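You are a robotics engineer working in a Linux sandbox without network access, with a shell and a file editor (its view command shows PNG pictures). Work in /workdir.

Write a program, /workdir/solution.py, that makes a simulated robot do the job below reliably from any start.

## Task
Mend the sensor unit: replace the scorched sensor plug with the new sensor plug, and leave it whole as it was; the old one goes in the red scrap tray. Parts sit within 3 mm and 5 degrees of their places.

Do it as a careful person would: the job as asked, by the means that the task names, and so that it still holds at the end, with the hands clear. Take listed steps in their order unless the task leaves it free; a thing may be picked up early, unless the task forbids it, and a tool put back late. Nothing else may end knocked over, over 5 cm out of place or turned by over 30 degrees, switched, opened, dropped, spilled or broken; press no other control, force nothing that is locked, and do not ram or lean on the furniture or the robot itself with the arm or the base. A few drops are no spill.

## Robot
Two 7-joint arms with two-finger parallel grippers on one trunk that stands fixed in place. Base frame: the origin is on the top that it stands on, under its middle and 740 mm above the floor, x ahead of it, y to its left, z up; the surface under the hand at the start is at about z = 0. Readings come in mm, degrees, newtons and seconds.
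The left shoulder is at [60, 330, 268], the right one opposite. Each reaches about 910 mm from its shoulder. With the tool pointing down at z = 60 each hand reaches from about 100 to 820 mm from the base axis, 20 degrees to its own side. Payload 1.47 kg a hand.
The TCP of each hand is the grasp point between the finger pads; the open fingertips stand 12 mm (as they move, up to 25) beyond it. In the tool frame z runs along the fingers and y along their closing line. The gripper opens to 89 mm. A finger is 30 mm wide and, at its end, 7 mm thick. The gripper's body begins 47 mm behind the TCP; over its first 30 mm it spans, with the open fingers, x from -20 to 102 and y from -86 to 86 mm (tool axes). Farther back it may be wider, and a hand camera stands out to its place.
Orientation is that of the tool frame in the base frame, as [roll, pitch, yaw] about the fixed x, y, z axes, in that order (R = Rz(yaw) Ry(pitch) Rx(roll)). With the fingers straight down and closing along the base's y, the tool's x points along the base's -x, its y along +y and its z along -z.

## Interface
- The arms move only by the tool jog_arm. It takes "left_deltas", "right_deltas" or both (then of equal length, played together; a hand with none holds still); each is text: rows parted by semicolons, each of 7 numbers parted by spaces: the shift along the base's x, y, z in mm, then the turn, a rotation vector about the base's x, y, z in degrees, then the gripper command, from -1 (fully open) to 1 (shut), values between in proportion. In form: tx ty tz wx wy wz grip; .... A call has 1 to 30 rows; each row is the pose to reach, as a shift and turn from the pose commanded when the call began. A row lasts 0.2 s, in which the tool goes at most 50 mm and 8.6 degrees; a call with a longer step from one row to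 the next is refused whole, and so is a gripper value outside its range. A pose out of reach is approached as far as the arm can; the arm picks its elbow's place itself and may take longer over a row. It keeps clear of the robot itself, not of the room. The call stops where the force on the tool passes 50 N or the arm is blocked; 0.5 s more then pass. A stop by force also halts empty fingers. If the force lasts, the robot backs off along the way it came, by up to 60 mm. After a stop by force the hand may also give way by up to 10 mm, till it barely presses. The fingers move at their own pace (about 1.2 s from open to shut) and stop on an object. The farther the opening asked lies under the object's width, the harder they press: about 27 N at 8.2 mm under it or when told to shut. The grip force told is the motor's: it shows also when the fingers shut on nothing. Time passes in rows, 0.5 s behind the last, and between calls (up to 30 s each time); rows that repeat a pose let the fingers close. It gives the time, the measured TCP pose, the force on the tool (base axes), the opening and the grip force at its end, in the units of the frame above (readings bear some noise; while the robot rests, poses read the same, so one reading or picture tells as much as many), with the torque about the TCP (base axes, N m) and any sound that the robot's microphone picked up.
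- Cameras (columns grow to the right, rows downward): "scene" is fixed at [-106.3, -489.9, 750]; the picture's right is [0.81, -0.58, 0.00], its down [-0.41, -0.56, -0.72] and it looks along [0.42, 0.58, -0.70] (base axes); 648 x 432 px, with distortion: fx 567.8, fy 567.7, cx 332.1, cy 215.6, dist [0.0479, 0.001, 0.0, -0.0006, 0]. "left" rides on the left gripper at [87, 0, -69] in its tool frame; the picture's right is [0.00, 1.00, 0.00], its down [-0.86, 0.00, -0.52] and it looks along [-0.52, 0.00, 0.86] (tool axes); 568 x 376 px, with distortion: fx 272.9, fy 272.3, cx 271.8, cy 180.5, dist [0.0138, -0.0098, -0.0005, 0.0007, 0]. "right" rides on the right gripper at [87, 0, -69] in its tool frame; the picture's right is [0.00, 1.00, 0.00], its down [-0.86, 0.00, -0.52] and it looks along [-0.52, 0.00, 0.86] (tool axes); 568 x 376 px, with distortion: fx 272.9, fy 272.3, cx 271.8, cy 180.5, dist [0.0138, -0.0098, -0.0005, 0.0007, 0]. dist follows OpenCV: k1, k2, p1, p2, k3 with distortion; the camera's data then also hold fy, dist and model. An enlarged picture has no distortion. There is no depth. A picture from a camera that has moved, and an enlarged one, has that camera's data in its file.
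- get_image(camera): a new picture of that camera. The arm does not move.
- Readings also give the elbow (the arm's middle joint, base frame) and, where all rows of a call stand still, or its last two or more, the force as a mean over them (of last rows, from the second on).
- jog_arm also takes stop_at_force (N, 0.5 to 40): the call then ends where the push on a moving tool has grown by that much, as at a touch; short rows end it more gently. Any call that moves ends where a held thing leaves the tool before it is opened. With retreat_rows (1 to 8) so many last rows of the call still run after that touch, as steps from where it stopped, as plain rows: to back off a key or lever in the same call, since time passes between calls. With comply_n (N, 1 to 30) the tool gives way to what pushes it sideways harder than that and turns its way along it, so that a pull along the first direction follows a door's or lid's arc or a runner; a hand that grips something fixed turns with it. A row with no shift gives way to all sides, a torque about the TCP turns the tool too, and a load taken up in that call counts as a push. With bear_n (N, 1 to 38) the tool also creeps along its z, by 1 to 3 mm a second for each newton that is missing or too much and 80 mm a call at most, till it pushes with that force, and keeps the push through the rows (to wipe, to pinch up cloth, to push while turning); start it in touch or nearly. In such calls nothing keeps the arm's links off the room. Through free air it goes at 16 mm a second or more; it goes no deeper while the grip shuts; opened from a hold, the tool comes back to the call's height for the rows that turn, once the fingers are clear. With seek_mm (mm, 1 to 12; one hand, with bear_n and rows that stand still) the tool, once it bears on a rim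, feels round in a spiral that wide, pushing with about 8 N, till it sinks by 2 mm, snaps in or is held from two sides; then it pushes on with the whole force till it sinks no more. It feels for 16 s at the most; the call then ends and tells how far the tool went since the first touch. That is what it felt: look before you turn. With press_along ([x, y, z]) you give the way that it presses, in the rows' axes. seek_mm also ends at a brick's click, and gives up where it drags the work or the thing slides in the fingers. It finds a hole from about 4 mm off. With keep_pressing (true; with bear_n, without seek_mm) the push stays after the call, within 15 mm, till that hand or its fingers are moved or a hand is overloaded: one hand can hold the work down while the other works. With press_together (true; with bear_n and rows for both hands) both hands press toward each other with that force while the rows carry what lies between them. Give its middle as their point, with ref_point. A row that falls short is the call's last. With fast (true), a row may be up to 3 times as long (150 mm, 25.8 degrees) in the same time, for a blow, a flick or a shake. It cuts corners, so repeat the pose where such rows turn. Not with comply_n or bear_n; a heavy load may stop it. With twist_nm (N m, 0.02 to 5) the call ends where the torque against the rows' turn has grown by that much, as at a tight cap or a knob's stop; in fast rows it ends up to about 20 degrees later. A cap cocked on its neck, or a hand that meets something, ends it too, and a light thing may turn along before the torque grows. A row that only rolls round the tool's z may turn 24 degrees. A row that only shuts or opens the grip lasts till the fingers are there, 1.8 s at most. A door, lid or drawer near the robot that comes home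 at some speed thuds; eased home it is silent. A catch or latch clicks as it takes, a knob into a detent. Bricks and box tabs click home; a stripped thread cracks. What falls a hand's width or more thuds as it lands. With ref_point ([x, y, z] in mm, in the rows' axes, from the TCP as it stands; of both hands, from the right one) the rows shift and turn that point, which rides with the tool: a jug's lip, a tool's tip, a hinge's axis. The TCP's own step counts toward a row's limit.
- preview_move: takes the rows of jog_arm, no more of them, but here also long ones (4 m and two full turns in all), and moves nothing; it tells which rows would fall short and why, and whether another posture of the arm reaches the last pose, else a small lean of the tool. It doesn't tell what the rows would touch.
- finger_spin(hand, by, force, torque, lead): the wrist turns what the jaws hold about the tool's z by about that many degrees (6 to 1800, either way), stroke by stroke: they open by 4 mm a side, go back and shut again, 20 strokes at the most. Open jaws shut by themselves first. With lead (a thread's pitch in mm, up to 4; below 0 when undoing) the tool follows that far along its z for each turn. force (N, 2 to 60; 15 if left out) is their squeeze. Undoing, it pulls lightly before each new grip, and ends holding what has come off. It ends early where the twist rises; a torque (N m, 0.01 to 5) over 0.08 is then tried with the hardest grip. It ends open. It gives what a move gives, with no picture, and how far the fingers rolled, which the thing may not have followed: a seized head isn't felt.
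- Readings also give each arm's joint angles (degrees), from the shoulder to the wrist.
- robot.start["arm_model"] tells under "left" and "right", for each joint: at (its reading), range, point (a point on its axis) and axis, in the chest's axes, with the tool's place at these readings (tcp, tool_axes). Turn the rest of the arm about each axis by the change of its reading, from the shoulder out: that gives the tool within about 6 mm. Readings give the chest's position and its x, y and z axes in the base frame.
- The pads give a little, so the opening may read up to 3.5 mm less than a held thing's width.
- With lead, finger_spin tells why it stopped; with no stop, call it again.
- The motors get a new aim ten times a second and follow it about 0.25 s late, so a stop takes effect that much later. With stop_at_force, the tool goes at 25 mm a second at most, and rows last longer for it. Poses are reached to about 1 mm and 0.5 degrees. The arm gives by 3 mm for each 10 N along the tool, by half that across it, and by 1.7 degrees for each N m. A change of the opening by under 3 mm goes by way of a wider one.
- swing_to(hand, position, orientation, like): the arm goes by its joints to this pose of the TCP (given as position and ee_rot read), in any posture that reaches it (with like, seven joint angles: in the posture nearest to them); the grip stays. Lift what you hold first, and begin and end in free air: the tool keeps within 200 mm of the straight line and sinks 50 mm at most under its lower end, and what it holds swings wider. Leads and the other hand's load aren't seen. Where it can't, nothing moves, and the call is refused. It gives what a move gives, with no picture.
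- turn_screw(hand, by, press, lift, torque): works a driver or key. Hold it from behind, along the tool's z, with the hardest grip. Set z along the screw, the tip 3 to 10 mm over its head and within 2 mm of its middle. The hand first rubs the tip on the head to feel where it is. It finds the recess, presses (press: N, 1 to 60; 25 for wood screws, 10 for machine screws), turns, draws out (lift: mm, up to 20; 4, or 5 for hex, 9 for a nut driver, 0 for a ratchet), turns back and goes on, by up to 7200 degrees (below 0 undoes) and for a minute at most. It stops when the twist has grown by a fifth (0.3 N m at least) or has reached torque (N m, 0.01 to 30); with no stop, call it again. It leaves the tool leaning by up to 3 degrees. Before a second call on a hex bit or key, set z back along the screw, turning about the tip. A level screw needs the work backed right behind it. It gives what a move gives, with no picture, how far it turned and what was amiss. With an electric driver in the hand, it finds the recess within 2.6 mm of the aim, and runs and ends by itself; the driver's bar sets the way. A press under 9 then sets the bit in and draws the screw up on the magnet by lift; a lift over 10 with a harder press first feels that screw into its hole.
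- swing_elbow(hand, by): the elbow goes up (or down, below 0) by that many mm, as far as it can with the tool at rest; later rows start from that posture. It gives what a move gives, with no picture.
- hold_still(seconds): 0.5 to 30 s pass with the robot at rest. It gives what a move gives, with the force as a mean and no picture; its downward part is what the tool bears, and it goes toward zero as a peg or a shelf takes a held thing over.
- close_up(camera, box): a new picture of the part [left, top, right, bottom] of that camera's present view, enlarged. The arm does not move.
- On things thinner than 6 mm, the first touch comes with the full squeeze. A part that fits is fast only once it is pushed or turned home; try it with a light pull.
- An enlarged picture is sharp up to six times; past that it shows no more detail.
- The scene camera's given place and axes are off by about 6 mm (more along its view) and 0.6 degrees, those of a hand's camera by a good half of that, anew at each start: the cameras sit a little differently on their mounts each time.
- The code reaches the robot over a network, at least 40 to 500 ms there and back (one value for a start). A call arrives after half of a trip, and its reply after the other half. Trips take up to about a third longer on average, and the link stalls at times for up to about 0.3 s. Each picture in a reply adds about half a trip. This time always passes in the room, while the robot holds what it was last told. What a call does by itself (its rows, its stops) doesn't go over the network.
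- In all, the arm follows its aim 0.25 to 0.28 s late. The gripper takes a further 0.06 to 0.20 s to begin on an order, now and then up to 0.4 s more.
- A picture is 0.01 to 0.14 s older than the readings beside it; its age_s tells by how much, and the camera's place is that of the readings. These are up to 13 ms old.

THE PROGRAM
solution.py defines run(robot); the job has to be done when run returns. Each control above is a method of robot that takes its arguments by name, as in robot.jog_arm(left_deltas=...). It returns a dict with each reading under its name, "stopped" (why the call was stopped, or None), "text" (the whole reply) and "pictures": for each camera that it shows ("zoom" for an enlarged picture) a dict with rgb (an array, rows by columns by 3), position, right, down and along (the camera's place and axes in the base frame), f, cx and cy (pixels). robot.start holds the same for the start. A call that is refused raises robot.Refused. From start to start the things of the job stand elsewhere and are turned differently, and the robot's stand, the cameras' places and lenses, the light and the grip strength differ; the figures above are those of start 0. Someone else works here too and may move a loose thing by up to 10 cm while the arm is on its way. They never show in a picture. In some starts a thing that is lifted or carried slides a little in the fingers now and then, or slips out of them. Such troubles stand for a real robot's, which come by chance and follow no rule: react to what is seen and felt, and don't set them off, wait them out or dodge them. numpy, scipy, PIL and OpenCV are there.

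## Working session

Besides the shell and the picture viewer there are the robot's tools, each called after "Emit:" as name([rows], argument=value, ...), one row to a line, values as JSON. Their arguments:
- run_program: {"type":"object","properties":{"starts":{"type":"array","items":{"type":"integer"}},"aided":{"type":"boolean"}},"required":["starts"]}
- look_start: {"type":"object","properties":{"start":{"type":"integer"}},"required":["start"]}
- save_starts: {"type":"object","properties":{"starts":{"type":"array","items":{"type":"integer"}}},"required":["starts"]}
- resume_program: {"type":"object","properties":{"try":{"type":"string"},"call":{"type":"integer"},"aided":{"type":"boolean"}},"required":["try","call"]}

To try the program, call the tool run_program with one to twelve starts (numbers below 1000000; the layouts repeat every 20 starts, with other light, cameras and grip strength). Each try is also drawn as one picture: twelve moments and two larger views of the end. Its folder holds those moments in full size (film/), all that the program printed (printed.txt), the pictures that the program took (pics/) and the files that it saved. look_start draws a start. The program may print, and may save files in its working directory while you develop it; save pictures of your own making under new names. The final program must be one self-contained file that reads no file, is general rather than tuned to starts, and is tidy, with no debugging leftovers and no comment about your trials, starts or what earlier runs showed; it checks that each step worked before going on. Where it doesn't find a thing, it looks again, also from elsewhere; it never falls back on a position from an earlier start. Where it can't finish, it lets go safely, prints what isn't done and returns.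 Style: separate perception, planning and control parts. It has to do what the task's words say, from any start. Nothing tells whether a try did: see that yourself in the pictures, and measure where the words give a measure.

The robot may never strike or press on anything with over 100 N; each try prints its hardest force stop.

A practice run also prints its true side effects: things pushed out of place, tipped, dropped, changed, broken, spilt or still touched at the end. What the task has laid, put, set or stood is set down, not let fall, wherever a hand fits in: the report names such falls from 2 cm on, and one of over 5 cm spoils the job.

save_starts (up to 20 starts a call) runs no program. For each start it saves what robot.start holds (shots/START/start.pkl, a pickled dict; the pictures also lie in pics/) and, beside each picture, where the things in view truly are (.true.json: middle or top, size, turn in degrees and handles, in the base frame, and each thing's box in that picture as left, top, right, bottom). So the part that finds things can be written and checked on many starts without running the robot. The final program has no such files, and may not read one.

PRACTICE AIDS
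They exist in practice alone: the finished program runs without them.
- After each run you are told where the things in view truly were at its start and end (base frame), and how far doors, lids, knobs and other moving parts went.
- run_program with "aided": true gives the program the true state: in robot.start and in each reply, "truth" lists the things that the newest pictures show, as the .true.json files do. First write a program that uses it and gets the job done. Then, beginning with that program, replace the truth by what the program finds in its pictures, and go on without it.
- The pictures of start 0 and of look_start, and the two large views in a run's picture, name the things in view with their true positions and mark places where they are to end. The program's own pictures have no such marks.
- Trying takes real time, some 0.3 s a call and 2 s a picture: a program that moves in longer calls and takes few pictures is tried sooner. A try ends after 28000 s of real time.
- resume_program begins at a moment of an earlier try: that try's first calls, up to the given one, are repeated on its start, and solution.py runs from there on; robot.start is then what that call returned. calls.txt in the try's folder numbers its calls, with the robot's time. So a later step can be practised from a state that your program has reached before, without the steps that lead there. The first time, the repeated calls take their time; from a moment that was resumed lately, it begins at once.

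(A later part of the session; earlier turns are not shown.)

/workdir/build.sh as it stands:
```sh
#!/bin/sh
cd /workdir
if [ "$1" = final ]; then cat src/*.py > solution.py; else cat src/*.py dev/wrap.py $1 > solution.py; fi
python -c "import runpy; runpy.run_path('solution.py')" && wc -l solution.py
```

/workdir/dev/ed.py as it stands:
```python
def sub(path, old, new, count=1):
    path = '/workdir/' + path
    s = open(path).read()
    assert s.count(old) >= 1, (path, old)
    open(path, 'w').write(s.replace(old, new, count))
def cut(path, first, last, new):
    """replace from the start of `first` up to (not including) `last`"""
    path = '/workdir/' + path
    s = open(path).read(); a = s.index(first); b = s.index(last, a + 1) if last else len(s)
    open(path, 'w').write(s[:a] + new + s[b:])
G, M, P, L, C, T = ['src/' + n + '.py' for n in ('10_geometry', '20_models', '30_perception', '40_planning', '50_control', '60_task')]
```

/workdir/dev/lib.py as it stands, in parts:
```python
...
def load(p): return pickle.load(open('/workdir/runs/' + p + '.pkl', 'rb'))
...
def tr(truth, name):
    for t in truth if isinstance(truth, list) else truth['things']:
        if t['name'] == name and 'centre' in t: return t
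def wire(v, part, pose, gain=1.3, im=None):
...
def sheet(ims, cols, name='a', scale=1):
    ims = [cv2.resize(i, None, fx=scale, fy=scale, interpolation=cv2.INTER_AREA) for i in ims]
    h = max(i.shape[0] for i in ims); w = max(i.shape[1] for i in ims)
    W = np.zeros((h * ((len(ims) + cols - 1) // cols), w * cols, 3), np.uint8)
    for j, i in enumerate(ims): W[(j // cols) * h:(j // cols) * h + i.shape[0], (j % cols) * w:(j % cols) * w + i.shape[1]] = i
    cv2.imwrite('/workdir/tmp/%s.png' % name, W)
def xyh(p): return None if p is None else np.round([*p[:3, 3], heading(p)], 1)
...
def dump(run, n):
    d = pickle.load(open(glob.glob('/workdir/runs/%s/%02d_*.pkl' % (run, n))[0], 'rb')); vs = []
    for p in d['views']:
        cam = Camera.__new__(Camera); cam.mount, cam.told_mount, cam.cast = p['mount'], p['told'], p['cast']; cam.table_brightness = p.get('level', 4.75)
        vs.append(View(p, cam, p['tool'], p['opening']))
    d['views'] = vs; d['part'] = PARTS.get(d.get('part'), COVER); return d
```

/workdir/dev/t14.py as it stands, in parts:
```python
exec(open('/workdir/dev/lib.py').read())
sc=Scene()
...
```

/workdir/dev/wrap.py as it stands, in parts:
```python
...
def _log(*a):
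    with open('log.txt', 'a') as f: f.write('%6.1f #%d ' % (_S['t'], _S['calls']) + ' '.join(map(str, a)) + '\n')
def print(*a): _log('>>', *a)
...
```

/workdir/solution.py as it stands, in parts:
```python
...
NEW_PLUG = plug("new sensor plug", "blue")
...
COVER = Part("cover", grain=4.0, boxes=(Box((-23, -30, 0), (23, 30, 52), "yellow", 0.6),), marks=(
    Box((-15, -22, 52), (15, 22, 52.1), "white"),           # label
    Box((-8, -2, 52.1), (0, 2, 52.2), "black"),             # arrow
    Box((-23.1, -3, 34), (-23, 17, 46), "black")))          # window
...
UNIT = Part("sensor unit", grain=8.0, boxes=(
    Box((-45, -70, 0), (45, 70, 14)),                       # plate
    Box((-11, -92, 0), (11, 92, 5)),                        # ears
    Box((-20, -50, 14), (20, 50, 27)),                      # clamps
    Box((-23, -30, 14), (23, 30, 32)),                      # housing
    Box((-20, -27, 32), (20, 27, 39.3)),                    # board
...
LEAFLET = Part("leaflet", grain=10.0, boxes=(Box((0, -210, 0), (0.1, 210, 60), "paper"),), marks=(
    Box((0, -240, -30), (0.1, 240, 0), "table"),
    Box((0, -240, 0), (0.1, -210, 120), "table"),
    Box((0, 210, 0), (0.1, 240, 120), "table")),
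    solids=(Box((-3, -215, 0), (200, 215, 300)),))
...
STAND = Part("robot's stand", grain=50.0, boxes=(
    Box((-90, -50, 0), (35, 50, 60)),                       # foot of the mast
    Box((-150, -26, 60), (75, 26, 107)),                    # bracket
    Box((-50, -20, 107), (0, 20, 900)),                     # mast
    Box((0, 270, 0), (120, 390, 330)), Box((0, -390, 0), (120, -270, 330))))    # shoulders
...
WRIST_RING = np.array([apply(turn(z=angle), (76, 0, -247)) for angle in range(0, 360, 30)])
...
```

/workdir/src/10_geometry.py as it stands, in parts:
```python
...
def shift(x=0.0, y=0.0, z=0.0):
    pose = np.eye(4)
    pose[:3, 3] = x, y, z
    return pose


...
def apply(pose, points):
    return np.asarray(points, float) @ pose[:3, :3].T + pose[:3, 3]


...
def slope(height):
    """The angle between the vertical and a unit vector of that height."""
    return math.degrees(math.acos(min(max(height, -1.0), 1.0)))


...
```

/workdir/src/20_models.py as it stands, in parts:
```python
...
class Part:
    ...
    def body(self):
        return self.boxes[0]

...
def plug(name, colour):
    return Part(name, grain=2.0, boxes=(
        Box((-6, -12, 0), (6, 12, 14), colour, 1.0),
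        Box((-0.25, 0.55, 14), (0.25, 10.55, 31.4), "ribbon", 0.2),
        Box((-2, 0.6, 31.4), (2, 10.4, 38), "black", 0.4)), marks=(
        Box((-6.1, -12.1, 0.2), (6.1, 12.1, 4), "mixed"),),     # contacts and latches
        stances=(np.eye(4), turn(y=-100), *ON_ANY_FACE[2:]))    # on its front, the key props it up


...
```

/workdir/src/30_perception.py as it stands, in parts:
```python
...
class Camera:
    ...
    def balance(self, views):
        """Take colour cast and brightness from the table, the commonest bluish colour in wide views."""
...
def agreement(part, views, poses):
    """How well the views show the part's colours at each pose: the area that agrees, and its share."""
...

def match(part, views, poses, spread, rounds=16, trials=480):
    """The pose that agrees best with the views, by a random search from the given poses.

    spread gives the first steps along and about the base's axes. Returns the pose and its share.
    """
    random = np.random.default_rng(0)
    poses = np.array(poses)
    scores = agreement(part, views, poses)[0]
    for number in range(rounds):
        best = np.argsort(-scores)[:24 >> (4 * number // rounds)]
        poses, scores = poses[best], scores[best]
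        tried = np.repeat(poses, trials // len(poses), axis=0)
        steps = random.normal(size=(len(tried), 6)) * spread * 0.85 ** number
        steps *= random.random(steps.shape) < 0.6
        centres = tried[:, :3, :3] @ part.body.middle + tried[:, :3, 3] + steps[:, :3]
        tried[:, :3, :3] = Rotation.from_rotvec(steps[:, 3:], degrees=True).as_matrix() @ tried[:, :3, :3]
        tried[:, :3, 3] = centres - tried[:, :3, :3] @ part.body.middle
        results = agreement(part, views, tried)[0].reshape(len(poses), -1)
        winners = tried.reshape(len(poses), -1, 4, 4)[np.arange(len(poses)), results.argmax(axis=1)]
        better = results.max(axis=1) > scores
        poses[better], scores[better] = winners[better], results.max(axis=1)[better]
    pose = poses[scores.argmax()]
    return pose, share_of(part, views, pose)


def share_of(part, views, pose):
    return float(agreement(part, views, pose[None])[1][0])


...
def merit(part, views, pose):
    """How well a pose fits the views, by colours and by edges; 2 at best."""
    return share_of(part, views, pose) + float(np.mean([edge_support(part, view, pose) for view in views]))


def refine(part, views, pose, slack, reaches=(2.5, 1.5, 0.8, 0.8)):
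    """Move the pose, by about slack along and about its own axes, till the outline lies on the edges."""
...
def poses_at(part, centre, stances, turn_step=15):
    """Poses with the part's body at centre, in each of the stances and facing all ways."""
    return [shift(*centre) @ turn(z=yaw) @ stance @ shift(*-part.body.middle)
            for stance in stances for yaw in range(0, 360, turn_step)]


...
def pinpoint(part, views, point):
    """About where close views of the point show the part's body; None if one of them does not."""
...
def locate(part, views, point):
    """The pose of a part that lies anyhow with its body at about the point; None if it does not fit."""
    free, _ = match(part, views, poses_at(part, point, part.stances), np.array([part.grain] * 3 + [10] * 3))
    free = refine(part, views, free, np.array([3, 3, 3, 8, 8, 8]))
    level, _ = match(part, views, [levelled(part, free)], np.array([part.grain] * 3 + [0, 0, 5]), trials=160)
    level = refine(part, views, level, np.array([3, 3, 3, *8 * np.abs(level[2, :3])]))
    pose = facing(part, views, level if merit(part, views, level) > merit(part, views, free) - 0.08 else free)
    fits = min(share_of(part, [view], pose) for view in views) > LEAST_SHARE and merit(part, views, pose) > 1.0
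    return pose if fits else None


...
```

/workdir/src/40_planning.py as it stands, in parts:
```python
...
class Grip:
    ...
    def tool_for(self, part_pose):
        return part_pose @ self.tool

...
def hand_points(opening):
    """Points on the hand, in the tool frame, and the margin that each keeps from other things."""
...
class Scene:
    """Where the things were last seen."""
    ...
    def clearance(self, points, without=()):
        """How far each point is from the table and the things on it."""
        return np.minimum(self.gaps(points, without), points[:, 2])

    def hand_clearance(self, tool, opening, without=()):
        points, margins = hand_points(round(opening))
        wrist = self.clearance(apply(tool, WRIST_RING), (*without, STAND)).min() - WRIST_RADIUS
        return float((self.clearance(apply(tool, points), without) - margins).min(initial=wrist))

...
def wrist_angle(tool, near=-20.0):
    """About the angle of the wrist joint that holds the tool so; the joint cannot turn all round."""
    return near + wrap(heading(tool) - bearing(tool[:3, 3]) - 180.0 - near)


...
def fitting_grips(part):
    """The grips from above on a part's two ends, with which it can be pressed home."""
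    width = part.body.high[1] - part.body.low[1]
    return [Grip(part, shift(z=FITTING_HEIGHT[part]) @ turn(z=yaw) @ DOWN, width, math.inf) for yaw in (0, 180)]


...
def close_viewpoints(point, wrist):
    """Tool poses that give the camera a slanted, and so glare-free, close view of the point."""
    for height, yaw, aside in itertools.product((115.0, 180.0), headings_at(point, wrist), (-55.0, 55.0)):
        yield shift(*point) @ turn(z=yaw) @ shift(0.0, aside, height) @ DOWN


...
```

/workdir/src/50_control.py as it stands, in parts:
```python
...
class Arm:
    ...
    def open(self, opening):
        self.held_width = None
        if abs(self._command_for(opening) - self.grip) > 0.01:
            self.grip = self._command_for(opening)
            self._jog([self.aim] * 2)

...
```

View /workdir/tmp/a.png

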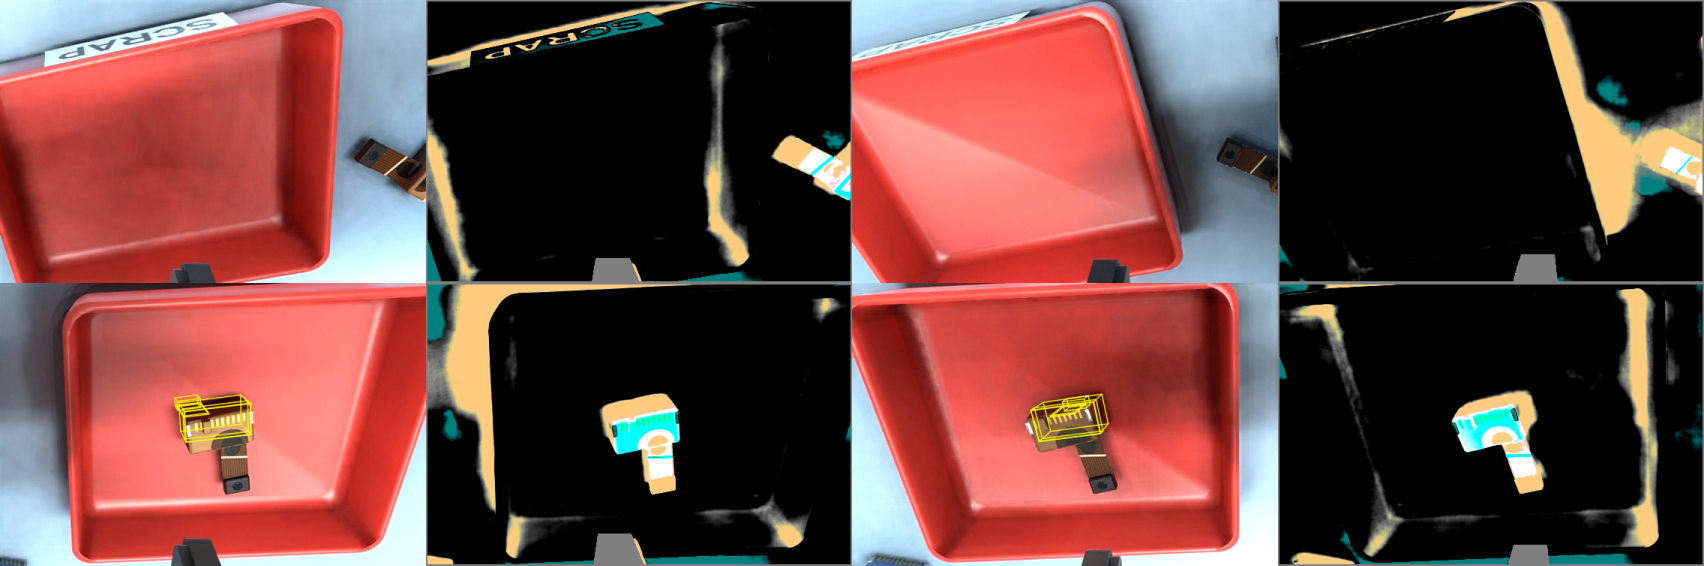

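```bash
cd /workdir && cat > dev/t15.py <<'E'
# robustness of the global search under a perturbed first guess
exec(open('/workdir/dev/lib.py').read())
from multiprocessing import Pool
def match2(part, views, poses, spread, rounds=16, trials=480, keep=24, halvings=4, shrink=0.85, seed=0):
    random = np.random.default_rng(seed)
    poses = np.array(poses)
    scores = agreement(part, views, poses)[0]
    for number in range(rounds):
        best = np.argsort(-scores)[:keep >> (halvings * number // rounds)]
        poses, scores = poses[best], scores[best]
        tried = np.repeat(poses, trials // len(poses), axis=0)
        steps = random.normal(size=(len(tried), 6)) * spread * shrink ** number
        steps *= random.random(steps.shape) < 0.6
        centres = tried[:, :3, :3] @ part.body.middle + tried[:, :3, 3] + steps[:, :3]
        tried[:, :3, :3] = Rotation.from_rotvec(steps[:, 3:], degrees=True).as_matrix() @ tried[:, :3, :3]
        tried[:, :3, 3] = centres - tried[:, :3, :3] @ part.body.middle
        results = agreement(part, views, tried)[0].reshape(len(poses), -1)
        winners = tried.reshape(len(poses), -1, 4, 4)[np.arange(len(poses)), results.argmax(axis=1)]
        better = results.max(axis=1) > scores
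        poses[better], scores[better] = winners[better], results.max(axis=1)[better]
    return poses[scores.argmax()], scores.max()
CASES=[('015_start1',n) for n in (5,8,13,14)]+[('015_start10',n) for n in (5,8,16,19,20,22,25)]+[('015_start7',8),('013_start9',8),('015_start5',5)]
def one(c):
    run,n=c; s=dump(run,1); c0=s['views'][0].camera; c0.balance(s['views'])
    d=dump(run,n); vs=d['views']; part=d['part']
    for v in vs: v.camera.table_brightness=c0.table_brightness; v.camera.cast=c0.cast
    t=tr(d['truth'],part.name); q=pinpoint(part,vs,d['point']); out=[]
    for kw in VARIANTS:
        ok=0; t0=time.time(); kw=dict(kw); sp=kw.pop('sp',1); ang=kw.pop('ang',10); st=part.stances[:kw.pop('ns',6)]
        for k in range(4):
            p,_=match2(part,vs,poses_at(part,q+np.random.default_rng(k).normal(size=3)*2.5,st),np.array([part.grain*sp]*3+[ang]*3),seed=k,**kw)
            ok+= np.abs(apply(p,(-1,0,19))-t['centre']).max()<3.5
        out.append(int(ok))
    return run,n,out,round((time.time()-t0)/4,1)
VARIANTS=[{},dict(ns=5),dict(ns=5,keep=96,halvings=6,rounds=24,shrink=.9),dict(ns=5,keep=96,halvings=6,rounds=24,shrink=.9,sp=1.5,ang=8)]
with Pool(2) as pool:
    for r in pool.map(one,CASES): print(r)
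E
OMP_NUM_THREADS=1 timeout 570 python dev/t15.py
```

```text
('015_start1', 5, [4, 4, 4, 4], 1.2)
('015_start1', 8, [1, 3, 4, 4], 1.4)
('015_start1', 13, [2, 3, 4, 4], 1.4)
('015_start1', 14, [2, 3, 2, 2], 1.4)
('015_start10', 5, [4, 4, 4, 4], 1.5)
('015_start10', 8, [3, 4, 4, 4], 1.7)
('015_start10', 16, [3, 3, 4, 4], 1.7)
('015_start10', 19, [3, 3, 4, 4], 1.5)
('015_start10', 20, [4, 4, 4, 4], 1.4)
('015_start10', 22, [4, 4, 4, 4], 1.5)
('015_start10', 25, [4, 4, 4, 4], 1.6)
('015_start7', 8, [3, 4, 4, 4], 1.5)
('013_start9', 8, [4, 4, 4, 4], 1.5)
('015_start5', 5, [4, 4, 4, 4], 1.5)
```

```bash
cd /workdir && OMP_NUM_THREADS=1 python - <<'E'
src=open('/workdir/dev/t15.py').read().split("CASES=")[0]; exec(src)
run='015_start1'; s=dump(run,1); c0=s['views'][0].camera; c0.balance(s['views']); ims=[]
d=dump(run,14); vs=d['views']; part=d['part']
for v in vs: v.camera.table_brightness=c0.table_brightness; v.camera.cast=c0.cast
t=tr(d['truth'],part.name); q=pinpoint(part,vs,d['point']); print(q,t['centre'])
for k in range(4):
    p,sc=match2(part,vs,poses_at(part,q+np.random.default_rng(k).normal(size=3)*2.5,part.stances[:5]),np.array([2]*3+[10]*3),seed=k,keep=96,halvings=6,rounds=24,shrink=.9)
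    r=refine(part,vs,p,np.array([3,3,3,8,8,8]))
    print(np.round(apply(p,(-1,0,19))-t['centre'],1), round(slope(p[2,2])), '%.4f'%sc, round(share_of(part,vs,p),2), '| refined', np.round(apply(r,(-1,0,19))-t['centre'],1), round(slope(r[2,2])), round(merit(part,vs,r),2))
    ims+=[wire(v,part,p,1.6)[80:300,130:430] for v in vs]
sheet(ims,4)
E
```

```text
[ 308.83 -190.08   13.12] [302.0, -189.0, 11.0]
[ 1.2 -1.3  3.8] 84 0.0266 0.93 | refined [ 0.6 -1.2  2.3] 91 1.35
[ 1.3 -1.9  4.8] 90 0.0264 0.91 | refined [ 0.7 -1.2  2.3] 92 1.34
[ 1.5 -1.4  3.4] 87 0.0264 0.9 | refined [ 0.6 -1.1  2.2] 91 1.34
[ 0.7 -1.1  3. ] 94 0.0264 0.92 | refined [ 0.7 -1.1  2.2] 91 1.34
```

View /workdir/tmp/a.png

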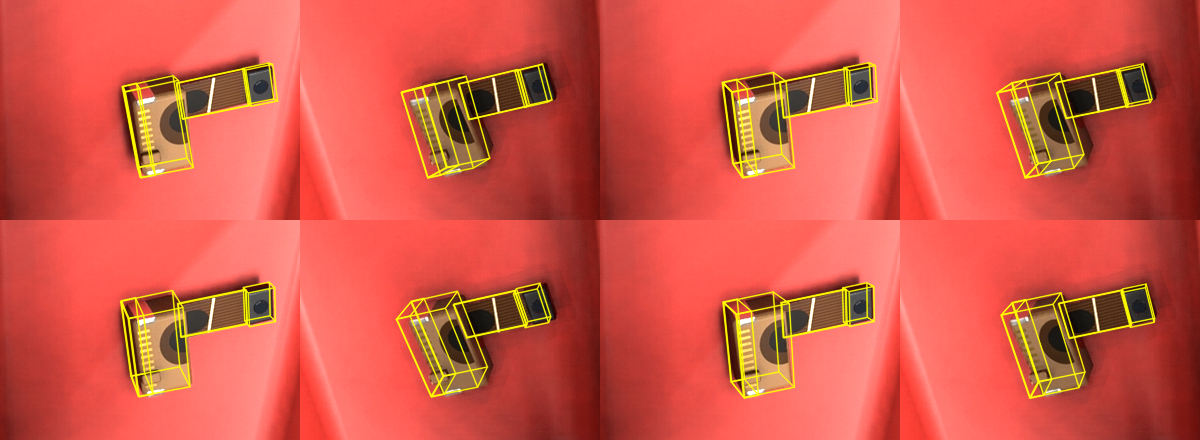

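```bash
cd /workdir && python - <<'E'
exec(open('/workdir/dev/ed.py').read())
sub(P, "def match(part, views, poses, spread, rounds=16, trials=480):", "def match(part, views, poses, spread, stages=4, trials=480):")
sub(P, """    spread gives the first steps along and about the base's axes. Returns the pose and its share.
""", """    spread gives the first steps along and about the base's axes. Each stage of four rounds halves
    the number of rival poses, down to three. Returns the pose and its share.
""")
sub(P, """    for number in range(rounds):
        best = np.argsort(-scores)[:24 >> (4 * number // rounds)]
""", """    for number in range(4 * stages):
        best = np.argsort(-scores)[:3 * 2 ** (stages - 1 - number // 4)]
""")
sub(P, "* spread * 0.85 ** number", "* spread * 0.075 ** (number / (4 * stages))")
sub(P, "np.array([part.grain] * 3 + [10] * 3))", "np.array([part.grain] * 3 + [10] * 3), 6)")
sub(P, "poses_at(part, point, part.stances), np.array([part.grain] * 3 + [10] * 3), 6)", "poses_at(part, point, part.stances), np.array([part.grain] * 3 + [10] * 3),\n                    stages=6)")
sub(M, "*ON_ANY_FACE[2:]))    #", "*ON_ANY_FACE[2:5]))   #")
E
./build.sh dev/e11.py; OMP_NUM_THREADS=1 python dev/redo.py locate '015_*' 
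```

```text
1667 solution.py
('locate', 'cover') 24 median [-0.15 -0.2   0.05  0.    0.  ] p90 [0.44 0.5  0.34 0.64 0.  ] share min/med 0.66 0.96 supp 0.65
('locate', 'new s') 27 median [0.  0.1 0.1 0.  0. ] p90 [0.64 0.4  0.74 0.88 0.38] share min/med 0.62 0.89 supp 0.68
('locate', 'scorc') 20 median [ 0.1  0.1 -0.1  0.1  0. ] p90 [0.44 0.52 0.56 1.28 0.  ] share min/med 0.83 0.94 supp 0.41
     015_start1 07 None
     015_start1 13 [ 0.2  0.5 -1.3] 0.1 -6.3 [0.85, 0.85] 0.52
```

Emit:
run_program(starts=[0,6,8], aided=true)

```text
start 0: the program crashed; ended at 150 s after 105 calls; force stops 0; side effects: none; picture: runs/017_start0/film.png
truly, at the start (base frame, mm): new sensor plug middle [350.0, 173.0, 19.0], turned -55.0 degrees; unit cover middle [205.0, -40.0, 58.0], turned -90.0 degrees; sensor unit leaflet middle [450.0, -81.0, 133.0], turned -96.0 degrees; red scrap tray middle [215.0, -240.0, 15.0], turned -90.0 degrees; sensor board middle [267.0, -423.0, 17.0], turned -91.0 degrees; sensor board middle [267.0, -497.0, 17.0], turned -87.0 degrees; board rest middle [225.0, -460.0, 6.0], turned -90.0 degrees
truly, at the end (base frame, mm): new sensor plug middle [350.0, 173.0, 19.0], turned -55.0 degrees; unit cover middle [221.0, 139.0, 26.0], turned -72.0 degrees; scorched sensor plug middle [215.0, -244.0, 23.0], turned -96.0 degrees; red scrap tray top [215.0, -240.0, 3.0], turned -90.0 degrees; sensor unit leaflet middle [450.0, -81.0, 133.0], turned -96.0 degrees; sensor board middle [267.0, -497.0, 17.0], turned -87.0 degrees; sensor board middle [183.0, -497.0, 17.0], turned -93.0 degrees; board carrier middle [200.0, -720.0, 31.0], turned -90.0 degrees; clamp bar middle [320.0, -720.0, 17.0], turned -90.0 degrees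; bar rest middle [320.0, -720.0, 6.0], turned -90.0 degrees; board rest middle [225.0, -460.0, 6.0], turned -90.0 degrees; sensor board middle [267.0, -423.0, 17.0], turned -91.0 degrees; carrier leaflet middle [504.0, -720.0, 133.0], turned -90.0 degrees; sensor board middle [183.0, -423.0, 17.0], turned -88.0 degrees
Traceback (most recent call last):
  File "solution.py", line 1635, in run
    try: _run(_Proxy(robot))
         ~~~~^^^^^^^^^^^^^^^
  File "solution.py", line 1560, in run
    repair.do()
    ~~~~~~~~~^^
  File "solution.py", line 1663, in _do
    _tip(self, part, -1)
    ~~~~^^^^^^^^^^^^^^^^
  File "solution.py", line 1648, in _tip
    pose = turn(z=yaw) @ turn(y=sign * 50) @ invert(turn(z=heading(g.tool)))
                                                                   ^^^^^^
AttributeError: 'NoneType' object has no attribute 'tool'

start 6: the program ran to its end; ended at 95 s after 65 calls; force stops 0; side effects: none; picture: runs/017_start6/film.png
truly, at the start (base frame, mm): new sensor plug middle [412.0, 32.0, 19.0], turned -119.0 degrees; unit cover middle [255.0, -40.0, 58.0], turned -90.0 degrees; red scrap tray top [265.0, -240.0, 3.0], turned -90.0 degrees; sensor unit leaflet middle [546.0, 51.0, 133.0], turned -89.0 degrees; red scrap tray middle [265.0, -240.0, 15.0], turned -90.0 degrees; sensor board middle [317.0, -423.0, 17.0], turned -91.0 degrees; board rest middle [275.0, -460.0, 6.0], turned -90.0 degrees; sensor board middle [317.0, -497.0, 17.0], turned -87.0 degrees
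truly, at the end (base frame, mm): new sensor plug middle [412.0, 32.0, 19.0], turned -119.0 degrees; unit cover middle [180.0, 120.0, 26.0], turned -87.0 degrees; scorched sensor plug middle [254.0, -40.0, 59.0], turned -90.0 degrees; red scrap tray top [265.0, -240.0, 3.0], turned -90.0 degrees; red scrap tray middle [265.0, -240.0, 15.0], turned -90.0 degrees; sensor unit leaflet middle [546.0, 51.0, 133.0], turned -89.0 degrees; sensor board middle [233.0, -423.0, 17.0], turned -88.0 degrees; sensor board middle [233.0, -497.0, 17.0], turned -93.0 degrees; sensor board middle [317.0, -423.0, 17.0], turned -91.0 degrees; board carrier middle [250.0, -720.0, 31.0], turned -90.0 degrees; sensor board middle [317.0, -497.0, 17.0], turned -87.0 degrees; clamp bar middle [370.0, -720.0, 17.0], turned -90.0 degrees; board rest middle [275.0, -460.0, 6.0], turned -90.0 degrees; bar rest middle [370.0, -720.0, 6.0], turned -90.0 degrees; carrier leaflet middle [554.0, -720.0, 133.0], turned -90.0 degrees

start 8: the program ran to its end; ended at 324 s after 222 calls; force stops 0; side effects: none; picture: runs/017_start8/film.png
truly, at the start (base frame, mm): new sensor plug middle [190.0, 126.0, 19.0], turned -136.0 degrees; unit cover middle [255.0, 10.0, 58.0], turned -90.0 degrees; red scrap tray top [265.0, -190.0, 3.0], turned -90.0 degrees; sensor unit leaflet middle [544.0, -103.0, 133.0], turned -98.0 degrees; red scrap tray middle [265.0, -190.0, 15.0], turned -90.0 degrees; sensor board middle [317.0, -373.0, 17.0], turned -91.0 degrees; sensor board middle [317.0, -447.0, 17.0], turned -87.0 degrees; board rest middle [275.0, -410.0, 6.0], turned -90.0 degrees
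truly, at the end (base frame, mm): unit cover middle [255.0, 10.0, 58.0], turned -90.0 degrees; scorched sensor plug middle [270.0, -186.0, 23.0], turned -94.0 degrees; red scrap tray top [265.0, -190.0, 3.0], turned -90.0 degrees; red scrap tray middle [265.0, -190.0, 15.0], turned -90.0 degrees; sensor unit leaflet middle [544.0, -103.0, 133.0], turned -98.0 degrees; board carrier middle [250.0, -670.0, 31.0], turned -90.0 degrees; clamp bar middle [370.0, -670.0, 17.0], turned -90.0 degrees; sensor board middle [233.0, -447.0, 17.0], turned -93.0 degrees; bar rest middle [370.0, -670.0, 6.0], turned -90.0 degrees; sensor board middle [317.0, -447.0, 17.0], turned -87.0 degrees; board rest middle [275.0, -410.0, 6.0], turned -90.0 degrees; carrier leaflet middle [554.0, -670.0, 133.0], turned -90.0 degrees; sensor board middle [233.0, -373.0, 17.0], turned -88.0 degrees; sensor board middle [317.0, -373.0, 17.0], turned -91.0 degrees
```

```bash
cd /workdir && for s in 0 6 8; do echo == $s; tail -n +8 runs/017_start$s/log.txt | cut -c1-200 | grep -v "standing\|still True" | tail -32; done
```

```text
== 0
  65.1 #45    jog_arm {'stop_at_force': 25.0} [205.5, -40.7, 91.1] w 60.1 F [0.0, 0.8, -0.1] ['heard: pop']
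  75.6 #50    jog_arm {'stop_at_force': 3.5} [220.0, 139.8, 46.5] w 60.1 F [-0.4, 0.0, -0.1] ['stopped in row 16 (left hand): the force on the tool changed by as much as was asked; the ']
  85.4 #61 locate cover [220.7 139.   26.1] hd 18.2 lean 0.0 | err [-0.3  0.   0.1] yaw 0 tilt 0 [0.96, 0.92] 2.9s 4
  85.4 #61 >> Done: take the cover off.
  95.4 #69 locate scorched [203.5 -39.9  59.4] hd 0.6 lean 0.0 | err [-0.5  0.1  0.4] yaw 1 tilt 0 [0.96, 0.94] 2.7s 5
 109.3 #77 shut 24 24.0 [205.6 -39.9  71.8] hd 0 tilt 0
 111.1 #78    jog_arm {'stop_at_force': 25.0} [205.2, -40.0, 84.3] w 24.0 F [-1.2, -0.9, 0.4] ['heard: pop']
 122.9 #84    jog_arm {'stop_at_force': 3.5} [216.3, -244.0, 36.1] w 24.0 F [-0.4, 0.3, 0.2] ['stopped in row 16 (left hand): the force on the tool changed by as much as was asked; the ']
 136.9 #96 locate scorched [ 214.9 -243.7   23.1] hd -5.4 lean 0.0 | err [-0.1  0.3  0.1] yaw 1 tilt 0 [0.92, 0.89] 2.2s 8
 136.9 #97 >> Done: put the scorched plug in the scrap tray.
 149.6 #105 locate new sens [350.1 173.3  19.2] hd 34.9 lean 0.0 | err [0.1 0.3 0.2] yaw -0 tilt 0 [0.96, 0.79] 2.1s 10
 149.6 #105 Traceback (most recent call last):
  File "solution.py", line 1635, in run
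    try: _run(_Proxy(robot))
         ~~~~^^^^^^^^^^^^^^^
  File "solution.py", line 1560, in run
    repair.do()
    ~~~~~~~~~^^
  File "solution.py", line 1663, in _do
    _tip(self, part, -1)
    ~~~~^^^^^^^^^^^^^^^^
  File "solution.py", line 1648, in _tip
    pose = turn(z=yaw) @ turn(y=sign * 50) @ invert(turn(z=heading(g.tool)))
                                                                   ^^^^^^
AttributeError: 'NoneType' object has no attribute 'tool'

== 6
  67.2 #45    jog_arm {'stop_at_force': 25.0} [253.5, -39.4, 92.3] w 60.1 F [0.4, -0.5, -0.1] ['heard: pop']
  72.2 #47    jog_arm {} [182.0, 120.2, 78.0] w 0.0 F [-0.1, 0.8, -1.2] ['stopped in row 18 (left hand): the held thing left the tool; the commanded pose is now the']
  72.2 #47 >> Trying again: the part slipped in the fingers.
  82.6 #58 locate cover [180.7 120.6  25.9] hd 3.5 lean 0.0 | err [ 0.7  0.6 -0.1] yaw 0 tilt 0 [0.96, 0.93] 2.7s 4
  82.6 #58 >> Done: take the cover off.
  90.9 #62 >> Stopped: the arm fell short of its aim. Not done: put the scorched plug in the scrap tray; fit the new plug; put the cover back.
  94.6 #65 END real 120s previews 12 j3 -11.2 26.7 j7 -165.4 52.3
== 8
  68.6 #44    jog_arm {'stop_at_force': 25.0} [254.6, 10.1, 89.8] w 59.7 F [-0.4, -0.3, 0.5] ['heard: pop']
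  79.0 #49    jog_arm {'stop_at_force': 3.5} [378.0, 100.5, 47.4] w 59.7 F [0.5, -0.6, 0.7] ['stopped in row 15 (left hand): the force on the tool changed by as much as was asked; the ']
  89.6 #60 locate cover [378.6 101.1  25.7] hd 22.1 lean 0.0 | err [-0.4  0.1 -0.3] yaw 0 tilt 0 [0.98, 0.96] 2.7s 4
  89.6 #60 >> Done: take the cover off.
 100.5 #68 locate scorched [253.7  10.2  59. ] hd 0.7 lean 0.0 | err [-0.3  0.2 -0. ] yaw 1 tilt 0 [0.96, 0.93] 3.1s 5
 114.5 #75 shut 24 24.2 [253.9  10.1  72.7] hd 0 tilt 0
 116.4 #76    jog_arm {'stop_at_force': 25.0} [255.4, 11.0, 85.3] w 24.2 F [0.5, -0.5, -1.0] ['heard: pop']
 132.0 #86    jog_arm {'stop_at_force': 3.5} [270.5, -186.4, 37.2] w 24.2 F [0.5, -0.1, 0.8] ['stopped in row 15 (left hand): the force on the tool changed by as much as was asked; the ']
 143.8 #98 locate scorched [ 270.5 -186.3   23.1] hd -2.9 lean 0.0 | err [ 0.5 -0.3  0.1] yaw 1 tilt 0 [0.81, 0.91] 2.1s 9
 143.8 #99 >> Done: put the scorched plug in the scrap tray.
 154.1 #107 locate new sens [189.9 125.6  19.4] hd -46.0 lean 0.0 | err [-0.1 -0.4  0.4] yaw 0 tilt 0 [0.92, 0.95] 2.0s 11
 170.0 #114 shut 24 24.0 [190.6 124.8  32. ] hd 134 tilt 0
 171.9 #115 TIP impossible
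 181.4 #120    jog_arm {'stop_at_force': 3.5} [259.7, 179.1, 31.8] w 24.0 F [0.3, -0.1, 0.7] ['stopped in row 16 (left hand): the force on the tool changed by as much as was asked; the ']
 192.0 #131 locate new sens [259.1 179.5  18.5] hd -45.8 lean 0.0 | err [ 0.1 -0.5 -0.5] yaw 0 tilt 0 [0.98, 0.92] 2.0s 13
 204.6 #138 shut 24 24.1 [258.9 178.2  32.3] hd 134 tilt 0
 211.3 #143 held new sens [253.5  11.2  79.1] hd 0.1 lean 0.3 | err [-0.5  0.2 -0.9] yaw 0 tilt 0 (0.87, array([ 0. , -0.1, -0. ]), 0.4) 15
 220.6 #148    jog_arm {'stop_at_force': 6.0} [254.7, 8.8, 75.6] w 24.1 F [0.0, -0.2, 1.4] ['stopped in row 11 (left hand): the force on the tool changed by as much as was asked; the ']
 225.0 #149    jog_arm {'bear_n': 15.0, 'seek_mm': 3.0} [254.5, 10.0, 71.9] w 24.1 F [-0.9, -0.2, 1.0] ['the left tool went since the first touch: [0.0, 1.1, -3.6]', 'heard: snap', 'stopped in row 3 (
 235.7 #160 locate new sens [254.4   9.7  58.8] hd 0.5 lean 0.0 | err [ 0.4 -0.3 -0.2] yaw 0 tilt 0 [0.94, 0.91] 1.8s 16
 235.7 #160 >> Done: fit the new plug.
 246.6 #169 locate cover [379.  100.8  26.2] hd 22.2 lean 0.0 | err [-0.  -0.2  0.2] yaw 0 tilt 0 [1.0, 0.99] 2.2s 17
 258.1 #174 still False -0.98 18
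 258.1 #174 TIP setback the cover is no longer where it was
 276.3 #193 locate cover [312.8 134.6  26. ] hd 27.6 lean 0.0 | err [-0.2 -0.4  0. ] yaw 1 tilt 0 [0.98, 0.95] 2.6s 19
 289.0 #200 shut 60 60.0 [313.3 134.7  47.7] hd 27 tilt 0
 295.8 #205 held cover [255.6   8.5 123.5] hd 0.2 lean 0.5 | err [-0.4  0.5 -0.5] yaw 0 tilt 0 (0.91, array([ 0.2,  0.1, -0. ]), 0.5) 21
 306.8 #209    jog_arm {'stop_at_force': 6.0} [255.0, 10.1, 79.8] w 60.0 F [1.6, -2.0, -2.2] ['heard: snap', 'stopped in row 18 (left hand): the force on the tool changed by as much as was asked; the 
 317.5 #220 locate cover [254.7  10.3  58.1] hd 0.1 lean 0.0 | err [-0.3  0.3  0.1] yaw 0 tilt 0 [0.99, 0.98] 3.0s 22
 317.5 #220 >> Done: put the cover back.
 323.5 #222 END real 419s previews 39 j3 -20.2 65.6 j7 -161.9 56.4
```

```bash
cd /workdir && head -8 runs/017_start0/log.txt | cut -c1-200; tail -8 runs/017_start6/calls.txt | cut -c1-700; head -8 runs/017_start6/log.txt | cut -c1-200; tail -5 runs/017_start0/calls.txt | cut -c1-300
```

```text
  23.7 #20 leaflet [354. -69.  -6.] 2.5s 1
  23.7 #20 standing cover [205.7 -43.1  58. ] hd 1.4 lean 0.0 | err [ 0.7 -3.1  0. ] yaw 1 tilt 0 [0.97, 0.66, 0.82] False
  23.7 #20 standing scrap tr [ 215.4 -244.    15. ] hd -179.3 lean 0.0 | err [ 0.4 -4.   0. ] yaw -179 tilt 0 [0.0, 0.87, 0.99] False
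  23.7 #20 standing new sens [348.6 170.3  19. ] hd 36.6 lean 0.0 | err [-1.4 -2.7 -0. ] yaw 2 tilt 0 [-0.18, 0.62, 0.92] False
  52.4 #37 calib [205.  -39.9  58. ] hd 0.1 lean 0.0 | err [0.  0.1 0. ] yaw 0 tilt 0 [ 0.3 -0.5 -1.1] 4 1.8s 2
  58.0 #42 still True 0.98 3
  63.2 #44 shut 60 60.1 [204.9 -40.   78.7] hd -0 tilt 0
  65.1 #45    jog_arm {'stop_at_force': 25.0} [205.5, -40.7, 91.1] w 60.1 F [0.0, 0.8, -0.1] ['heard: pop']
58 82.7 s close_up
59 85.8 s preview_move
60 88.7 s jog_arm
61 89.8 s hold_still
62 90.9 s hold_still
63 92.3 s jog_arm
64 93.5 s jog_arm
65 94.6 s hold_still
  24.7 #20 leaflet [447.  45.   1.] 3.5s 1
  24.7 #20 standing cover [250.8 -46.3  58. ] hd -1.0 lean 0.0 | err [-4.2 -6.3  0. ] yaw -1 tilt 0 [1.0, 0.84, 0.68] False
  24.7 #20 standing scrap tr [ 262.4 -247.3   15. ] hd 0.1 lean 0.0 | err [-2.6 -7.3  0. ] yaw 0 tilt 0 [-0.01, 0.87, 1.0] False
  24.7 #20 standing new sens [410.5  26.6  19. ] hd -39.8 lean 0.0 | err [-1.5 -5.4  0. ] yaw -11 tilt 0 [0.92, -0.51, 0.75] False
  54.3 #37 calib [255.  -39.8  58. ] hd -0.1 lean 0.0 | err [-0.   0.2  0. ] yaw -0 tilt 0 [2.1 1.6 2.9] 4 2.1s 2
  60.3 #42 still True 0.98 3
  65.3 #44 shut 60 60.1 [255.1 -39.9  81.1] hd 0 tilt 0
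  67.2 #45    jog_arm {'stop_at_force': 25.0} [253.5, -39.4, 92.3] w 60.1 F [0.4, -0.5, -0.1] ['heard: pop']
101 144.9 s close_up
102 145.1 s preview_move
103 148.5 s jog_arm
104 149.6 s hold_still
105 149.6 s close_up
```

View /workdir/runs/017_start6/film.png

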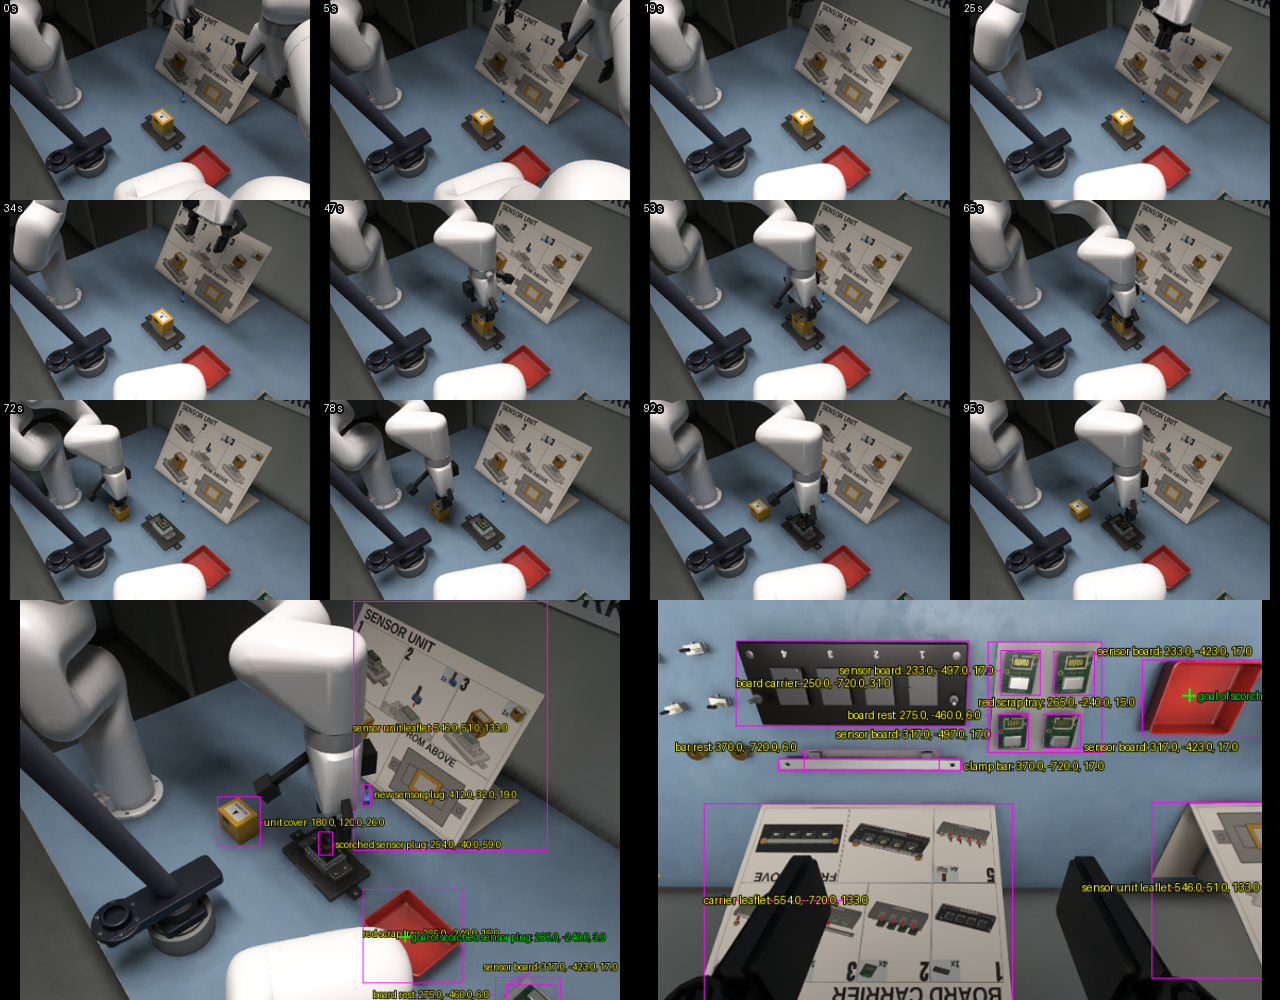

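```bash
cd /workdir && ls runs/017_start6 runs/017_start6/pics | head -60; OMP_NUM_THREADS=1 python - <<'E'
exec(open('/workdir/dev/lib.py').read())
d=dump('017_start6',4)
for v in d['views']: print(xyh(v.tool), wrist_angle(v.tool), v.opening)
sc=Scene(); sc.poses[UNIT]=shift(255,-40); 
for t in list(close_viewpoints(np.array([255,-40,47.]),wrist_angle(d['views'][1].tool)))[:4]: print('next',xyh(t),wrist_angle(t))
# start 0
sc=Scene(); sc.poses[UNIT]=shift(205,-40); sc.poses[LEAFLET]=dump('017_start0',1)['pose']; sc.poses[COVER]=dump('017_start0',4)['pose']; d=dump('017_start0',10); sc.poses[NEW_PLUG]=p=d['pose']
for g in fitting_grips(NEW_PLUG):
    t=g.tool_for(p); pts,m=hand_points(24)
    print(xyh(t), sc.hand_clearance(t,24,(NEW_PLUG,)), (sc.clearance(apply(t,pts),(NEW_PLUG,))-m).min(), sc.clearance(apply(t,WRIST_RING),(STAND,)).min())
E
```

```text
runs/017_start6:
01_survey.pkl
02_calib.pkl
03_still.pkl
04_locate.pkl
calls.txt
film
film.png
log.txt
pics
printed.txt
solution.py

runs/017_start6/pics:
000_left.json
000_left.png
000_right.json
000_right.png
000_scene.json
000_scene.png
013_left.json
013_left.png
019_left.json
019_left.png
024_left.json
024_left.png
030_zoom.json
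030_zoom.png
035_zoom.json
035_zoom.png
040_zoom.json
040_zoom.png
045_zoom.json
045_zoom.png
051_zoom.json
051_zoom.png
066_zoom.json
066_zoom.png
070_zoom.json
070_zoom.png
[176.6  64.1 141.   -5.6] -119.2783150896357 40.0
[185.5 174.7 140.   -5.6] -134.54213949333104 40.0
next [239.1 -92.7 162.  -16.8] -129.72143454264614
next [270.9  12.7 162.  -16.8] -140.3537160958029
next [206.6 -66.  162.  -61.8] -172.05855212849696
next [303.4 -14.  162.  -61.8] -187.04129271421448
[351.  173.9  31.9  34.9] 0.24869684797153013 0.24869684797153013 60.0
[ 351.   173.9   31.9 -145.1] 0.24869684797153013 0.24869684797153013 60.0
```

```bash
cd /workdir && cat runs/017_start6/calls.txt | sed -n 44,62p; python - <<'E'
import json
for n in ('066','070'):
    j=json.load(open('/workdir/runs/017_start6/pics/%s_zoom.json'%n)); print({k:j[k] for k in j if k in('position','right','down','along')})
E
cat > dev/e12.py <<'E'
def run(robot):
    for k in ('left_position','left_ee_rot','left_joint angles','stopped','text'): _log(k, robot.start.get(k))
    for i in range(3):
        r = robot.hold_still(seconds=0.5); _log(r['left_position'], r['left_ee_rot'], r['left_joint angles'])
E
./build.sh dev/e12.py
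```

```text
44 65.3 s jog_arm
45 67.2 s jog_arm
46 67.6 s preview_move
47 72.2 s jog_arm
48 73.8 s jog_arm
49 75.4 s jog_arm
50 76.5 s hold_still
51 76.8 s preview_move
52 78.2 s jog_arm
53 79.3 s hold_still
54 79.4 s close_up
55 79.7 s preview_move
56 81.5 s jog_arm
57 82.6 s hold_still
58 82.7 s close_up
59 85.8 s preview_move
60 88.7 s jog_arm
61 89.8 s hold_still
62 90.9 s hold_still
{'position': [90.5, 72.4, 210.8], 'right': [0.0982, 0.9952, 0.0046], 'down': [0.8526, -0.0865, 0.5155], 'along': [0.5133, -0.0468, -0.8569]}
{'position': [99.2, 183.4, 209.8], 'right': [0.0983, 0.9952, 0.0006], 'down': [0.8523, -0.0844, 0.5163], 'along': [0.5138, -0.0502, -0.8564]}
1642 solution.py
```

Emit:
resume_program(try="017_start6", call=60)

```text
start 6: the program ran to its end; ended at 90 s after 3 calls; force stops 0; side effects: unit cover is still touched; picture: runs/018_start6/film.png
truly, at the start (base frame, mm): new sensor plug middle [412.0, 32.0, 19.0], turned -119.0 degrees; unit cover middle [255.0, -40.0, 58.0], turned -90.0 degrees; red scrap tray top [265.0, -240.0, 3.0], turned -90.0 degrees; sensor unit leaflet middle [546.0, 51.0, 133.0], turned -89.0 degrees; red scrap tray middle [265.0, -240.0, 15.0], turned -90.0 degrees; sensor board middle [317.0, -423.0, 17.0], turned -91.0 degrees; board rest middle [275.0, -460.0, 6.0], turned -90.0 degrees; sensor board middle [317.0, -497.0, 17.0], turned -87.0 degrees
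truly, at the end (base frame, mm): new sensor plug middle [412.0, 32.0, 19.0], turned -119.0 degrees; unit cover middle [229.0, -92.0, 135.0], turned -111.0 degrees; red scrap tray top [265.0, -240.0, 3.0], turned -90.0 degrees; red scrap tray middle [265.0, -240.0, 15.0], turned -90.0 degrees; sensor unit leaflet middle [546.0, 51.0, 133.0], turned -89.0 degrees; sensor board middle [233.0, -423.0, 17.0], turned -88.0 degrees; sensor board middle [317.0, -423.0, 17.0], turned -91.0 degrees; sensor board middle [233.0, -497.0, 17.0], turned -93.0 degrees; board carrier middle [250.0, -720.0, 31.0], turned -90.0 degrees; sensor board middle [317.0, -497.0, 17.0], turned -87.0 degrees; clamp bar middle [370.0, -720.0, 17.0], turned -90.0 degrees; board rest middle [275.0, -460.0, 6.0], turned -90.0 degrees; bar rest middle [370.0, -720.0, 6.0], turned -90.0 degrees; carrier leaflet middle [554.0, -720.0, 133.0], turned -90.0 degrees
```

```bash
cd /workdir && cat runs/018_start6/log.txt | cut -c1-400; grep -h "left the tool" runs/*/log.txt | head -3; grep -rh "left the tool" runs/*/printed.txt runs/*/log.txt 2>/dev/null | grep -o "stopped in.*" | sort | uniq -c | sort -rn | head -5
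```

```text
   0.0 #0 left_position [229.1, -91.7, 164.0]
   0.0 #0 left_ee_rot [-179.7, 0.2, 158.8]
   0.0 #0 left_joint angles [50.1, 1.4, 18.1, 126.6, -0.5, 51.7, -132.7]
   0.0 #0 stopped None
   0.0 #0 text t: 87.0
left_position: [229.1, -91.7, 164.0]
left_ee_rot: [-179.7, 0.2, 158.8]
left_force: [-0.5, -0.6, -0.4]
left_mean force: [0.09, -0.44, -0.33]
left_moment: [-0.01, -0.01, 0.01]
left_grip_width: 59.8
left_grip_force: 27.4
left_joint angles: [50.1, 1.4, 18.1, 126.6, -0.5, 51.7, -132.7]
left_elbow: [82.1, 276.8, 559.6]
right_position: [251.4, -598.9, 379.1]
right_ee_rot: [180.0, 0.1, -180.0]
right_force: [0.6, 1.1, -0.3]
right_mean force: [0.04, 0.19, -0.07]
right_moment: [0.0, 0.01, 0.01]
right_grip_width: 88.8
right_grip_force: 0.1
right_joint angles: [63.1, -82.0, -35.5, 109.9, -54.9, 135.2, -167.9]
right_elbow: [-40.5, -599.3, 353.9]
left joints allow a turn about the tool's z of: [40.0, -300.0]
chest position: [0.1, 0.0, 268.0]
chest axes: [[1.0, 0.0, 0.0], [0.0, 1.0, 0.0], [0.0, 0.0, 1.0]]
   0.0 #0 [229.1, -91.6, 164.0] [-179.7, 0.2, 158.8] [50.1, 1.4, 18.1, 126.6, -0.5, 51.7, -132.7]
   0.0 #0 [229.1, -91.6, 164.0] [-179.7, 0.2, 158.8] [50.1, 1.4, 18.1, 126.6, -0.5, 51.7, -132.7]
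   0.0 #0 [229.1, -91.6, 164.0] [-179.7, 0.2, 158.8] [50.1, 1.4, 18.1, 126.6, -0.5, 51.7, -132.7]
turned     t 73.8 new sens rel [-1. -1. 73.] yaw 156 tilt 0 w 0.0 F [ 0.  -0.4 -0.3] ['stopped in row 17 (left hand): the held thing left the tool; the commanded pose is now the measured one']
  85.6 #46    jog_arm {} [399.1, 259.7, 76.8] w 0.0 F [-0.2, -0.5, -0.5] ['heard: thud', 'stopped in row 24 (left hand): the held thing left the tool; the commanded pose is now the']
 134.1 #78    jog_arm {} [311.9, -165.2, 101.3] w 0.0 F [-0.2, -0.4, 0.4] ['stopped in row 12 (left hand): the held thing left the tool; the commanded pose is now the']
      1 stopped in row 9 (left hand): the held thing left the tool; the commanded pose is now the ']
      1 stopped in row 7 (left hand): the held thing left the tool; the commanded pose is now the measured one
      1 stopped in row 7 (left hand): the held thing left the tool; the commanded pose is now the ']
      1 stopped in row 24 (left hand): the held thing left the tool; the commanded pose is now the']
      1 stopped in row 19 (left hand): the held thing left the tool; the commanded pose is now the']
```

```bash
cd /workdir && grep -rhoi "stopped[^']*" runs/*/printed.txt runs/*/log.txt runs/*/*.txt 2>/dev/null | sed 's/row [0-9]*/row N/' | cut -c1-260 | sort | uniq -c | sort -rn | head -12; grep -rh "preview:" runs/*/log.txt | cut -c1-170 | sed 's/.*preview://' | sed 's/[0-9.]\+/N/g' | sort | uniq -c | sort -rn | head; grep -l "fell short" runs/*/log.txt
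```

```text
    168 stopped in row N (left hand): the force on the tool changed by as much as was asked; the 
    144 stopped in row N (left hand): the force on the tool changed by as much as was asked; the commanded pose now lies on the row
     70 stopped in row N (left hand): it sank and bears again, or is held from two sides; the commanded pose is now the measured one
     62 stopped None ["left joints allow a turn about the tool
     14 stopped None ["right joints allow a turn about the tool
     14 stopped
     12 stopped stopped in row N (left hand): the force on the tool changed by as much as was asked; the commanded pose now lies on the row
     12 stopped in row N (left hand): the held thing left the tool; the commanded pose is now the
     12 stopped in row N (left hand): it sank and bears again, or is held from two sides; the comm
      6 stopped in row N (left hand): the held thing left the tool; the commanded pose is now the 
      4 stopped: {self.stopped}")
      4 stopped: stopped in row N (left hand): the held thing left the tool; the commanded pose is now the measured one
     19  left hand would fall short: row N, N (row N: the arm would meet the robot's body; short by N mm and N deg
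     10  left hand would fall short: row N (row N: the arm would meet the robot's body; short by N mm and N degree
      6  left hand would fall short: row N (row N: the arm would meet the other arm; short by N mm and N degrees; 
      5  left hand would fall short: row N (row N: the arm would meet the robot's body; short by N mm and N degrees
      4  left hand would fall short: row N (row N: the arm would meet the robot's body; short by N mm and N degre
      2  left hand would fall short: row N, N, N, N, N (row N: joint N, N, N at its end (N is at the shoulder); short b
      2  left hand would fall short: row N, N, N (row N: joint N, N at its end (N is at the shoulder); short by N
      2  left hand would fall short: row N, N (row N: the arm would meet the robot's body; short by N mm and N degr
      2  left hand would fall short: row N, N (row N: the arm would meet the robot's body; short by N mm and N de
      2  left hand would fall short: row N, N (row N: the arm would meet the robot's body; short by N mm and N
runs/013_start9/log.txt
runs/017_start6/log.txt
```

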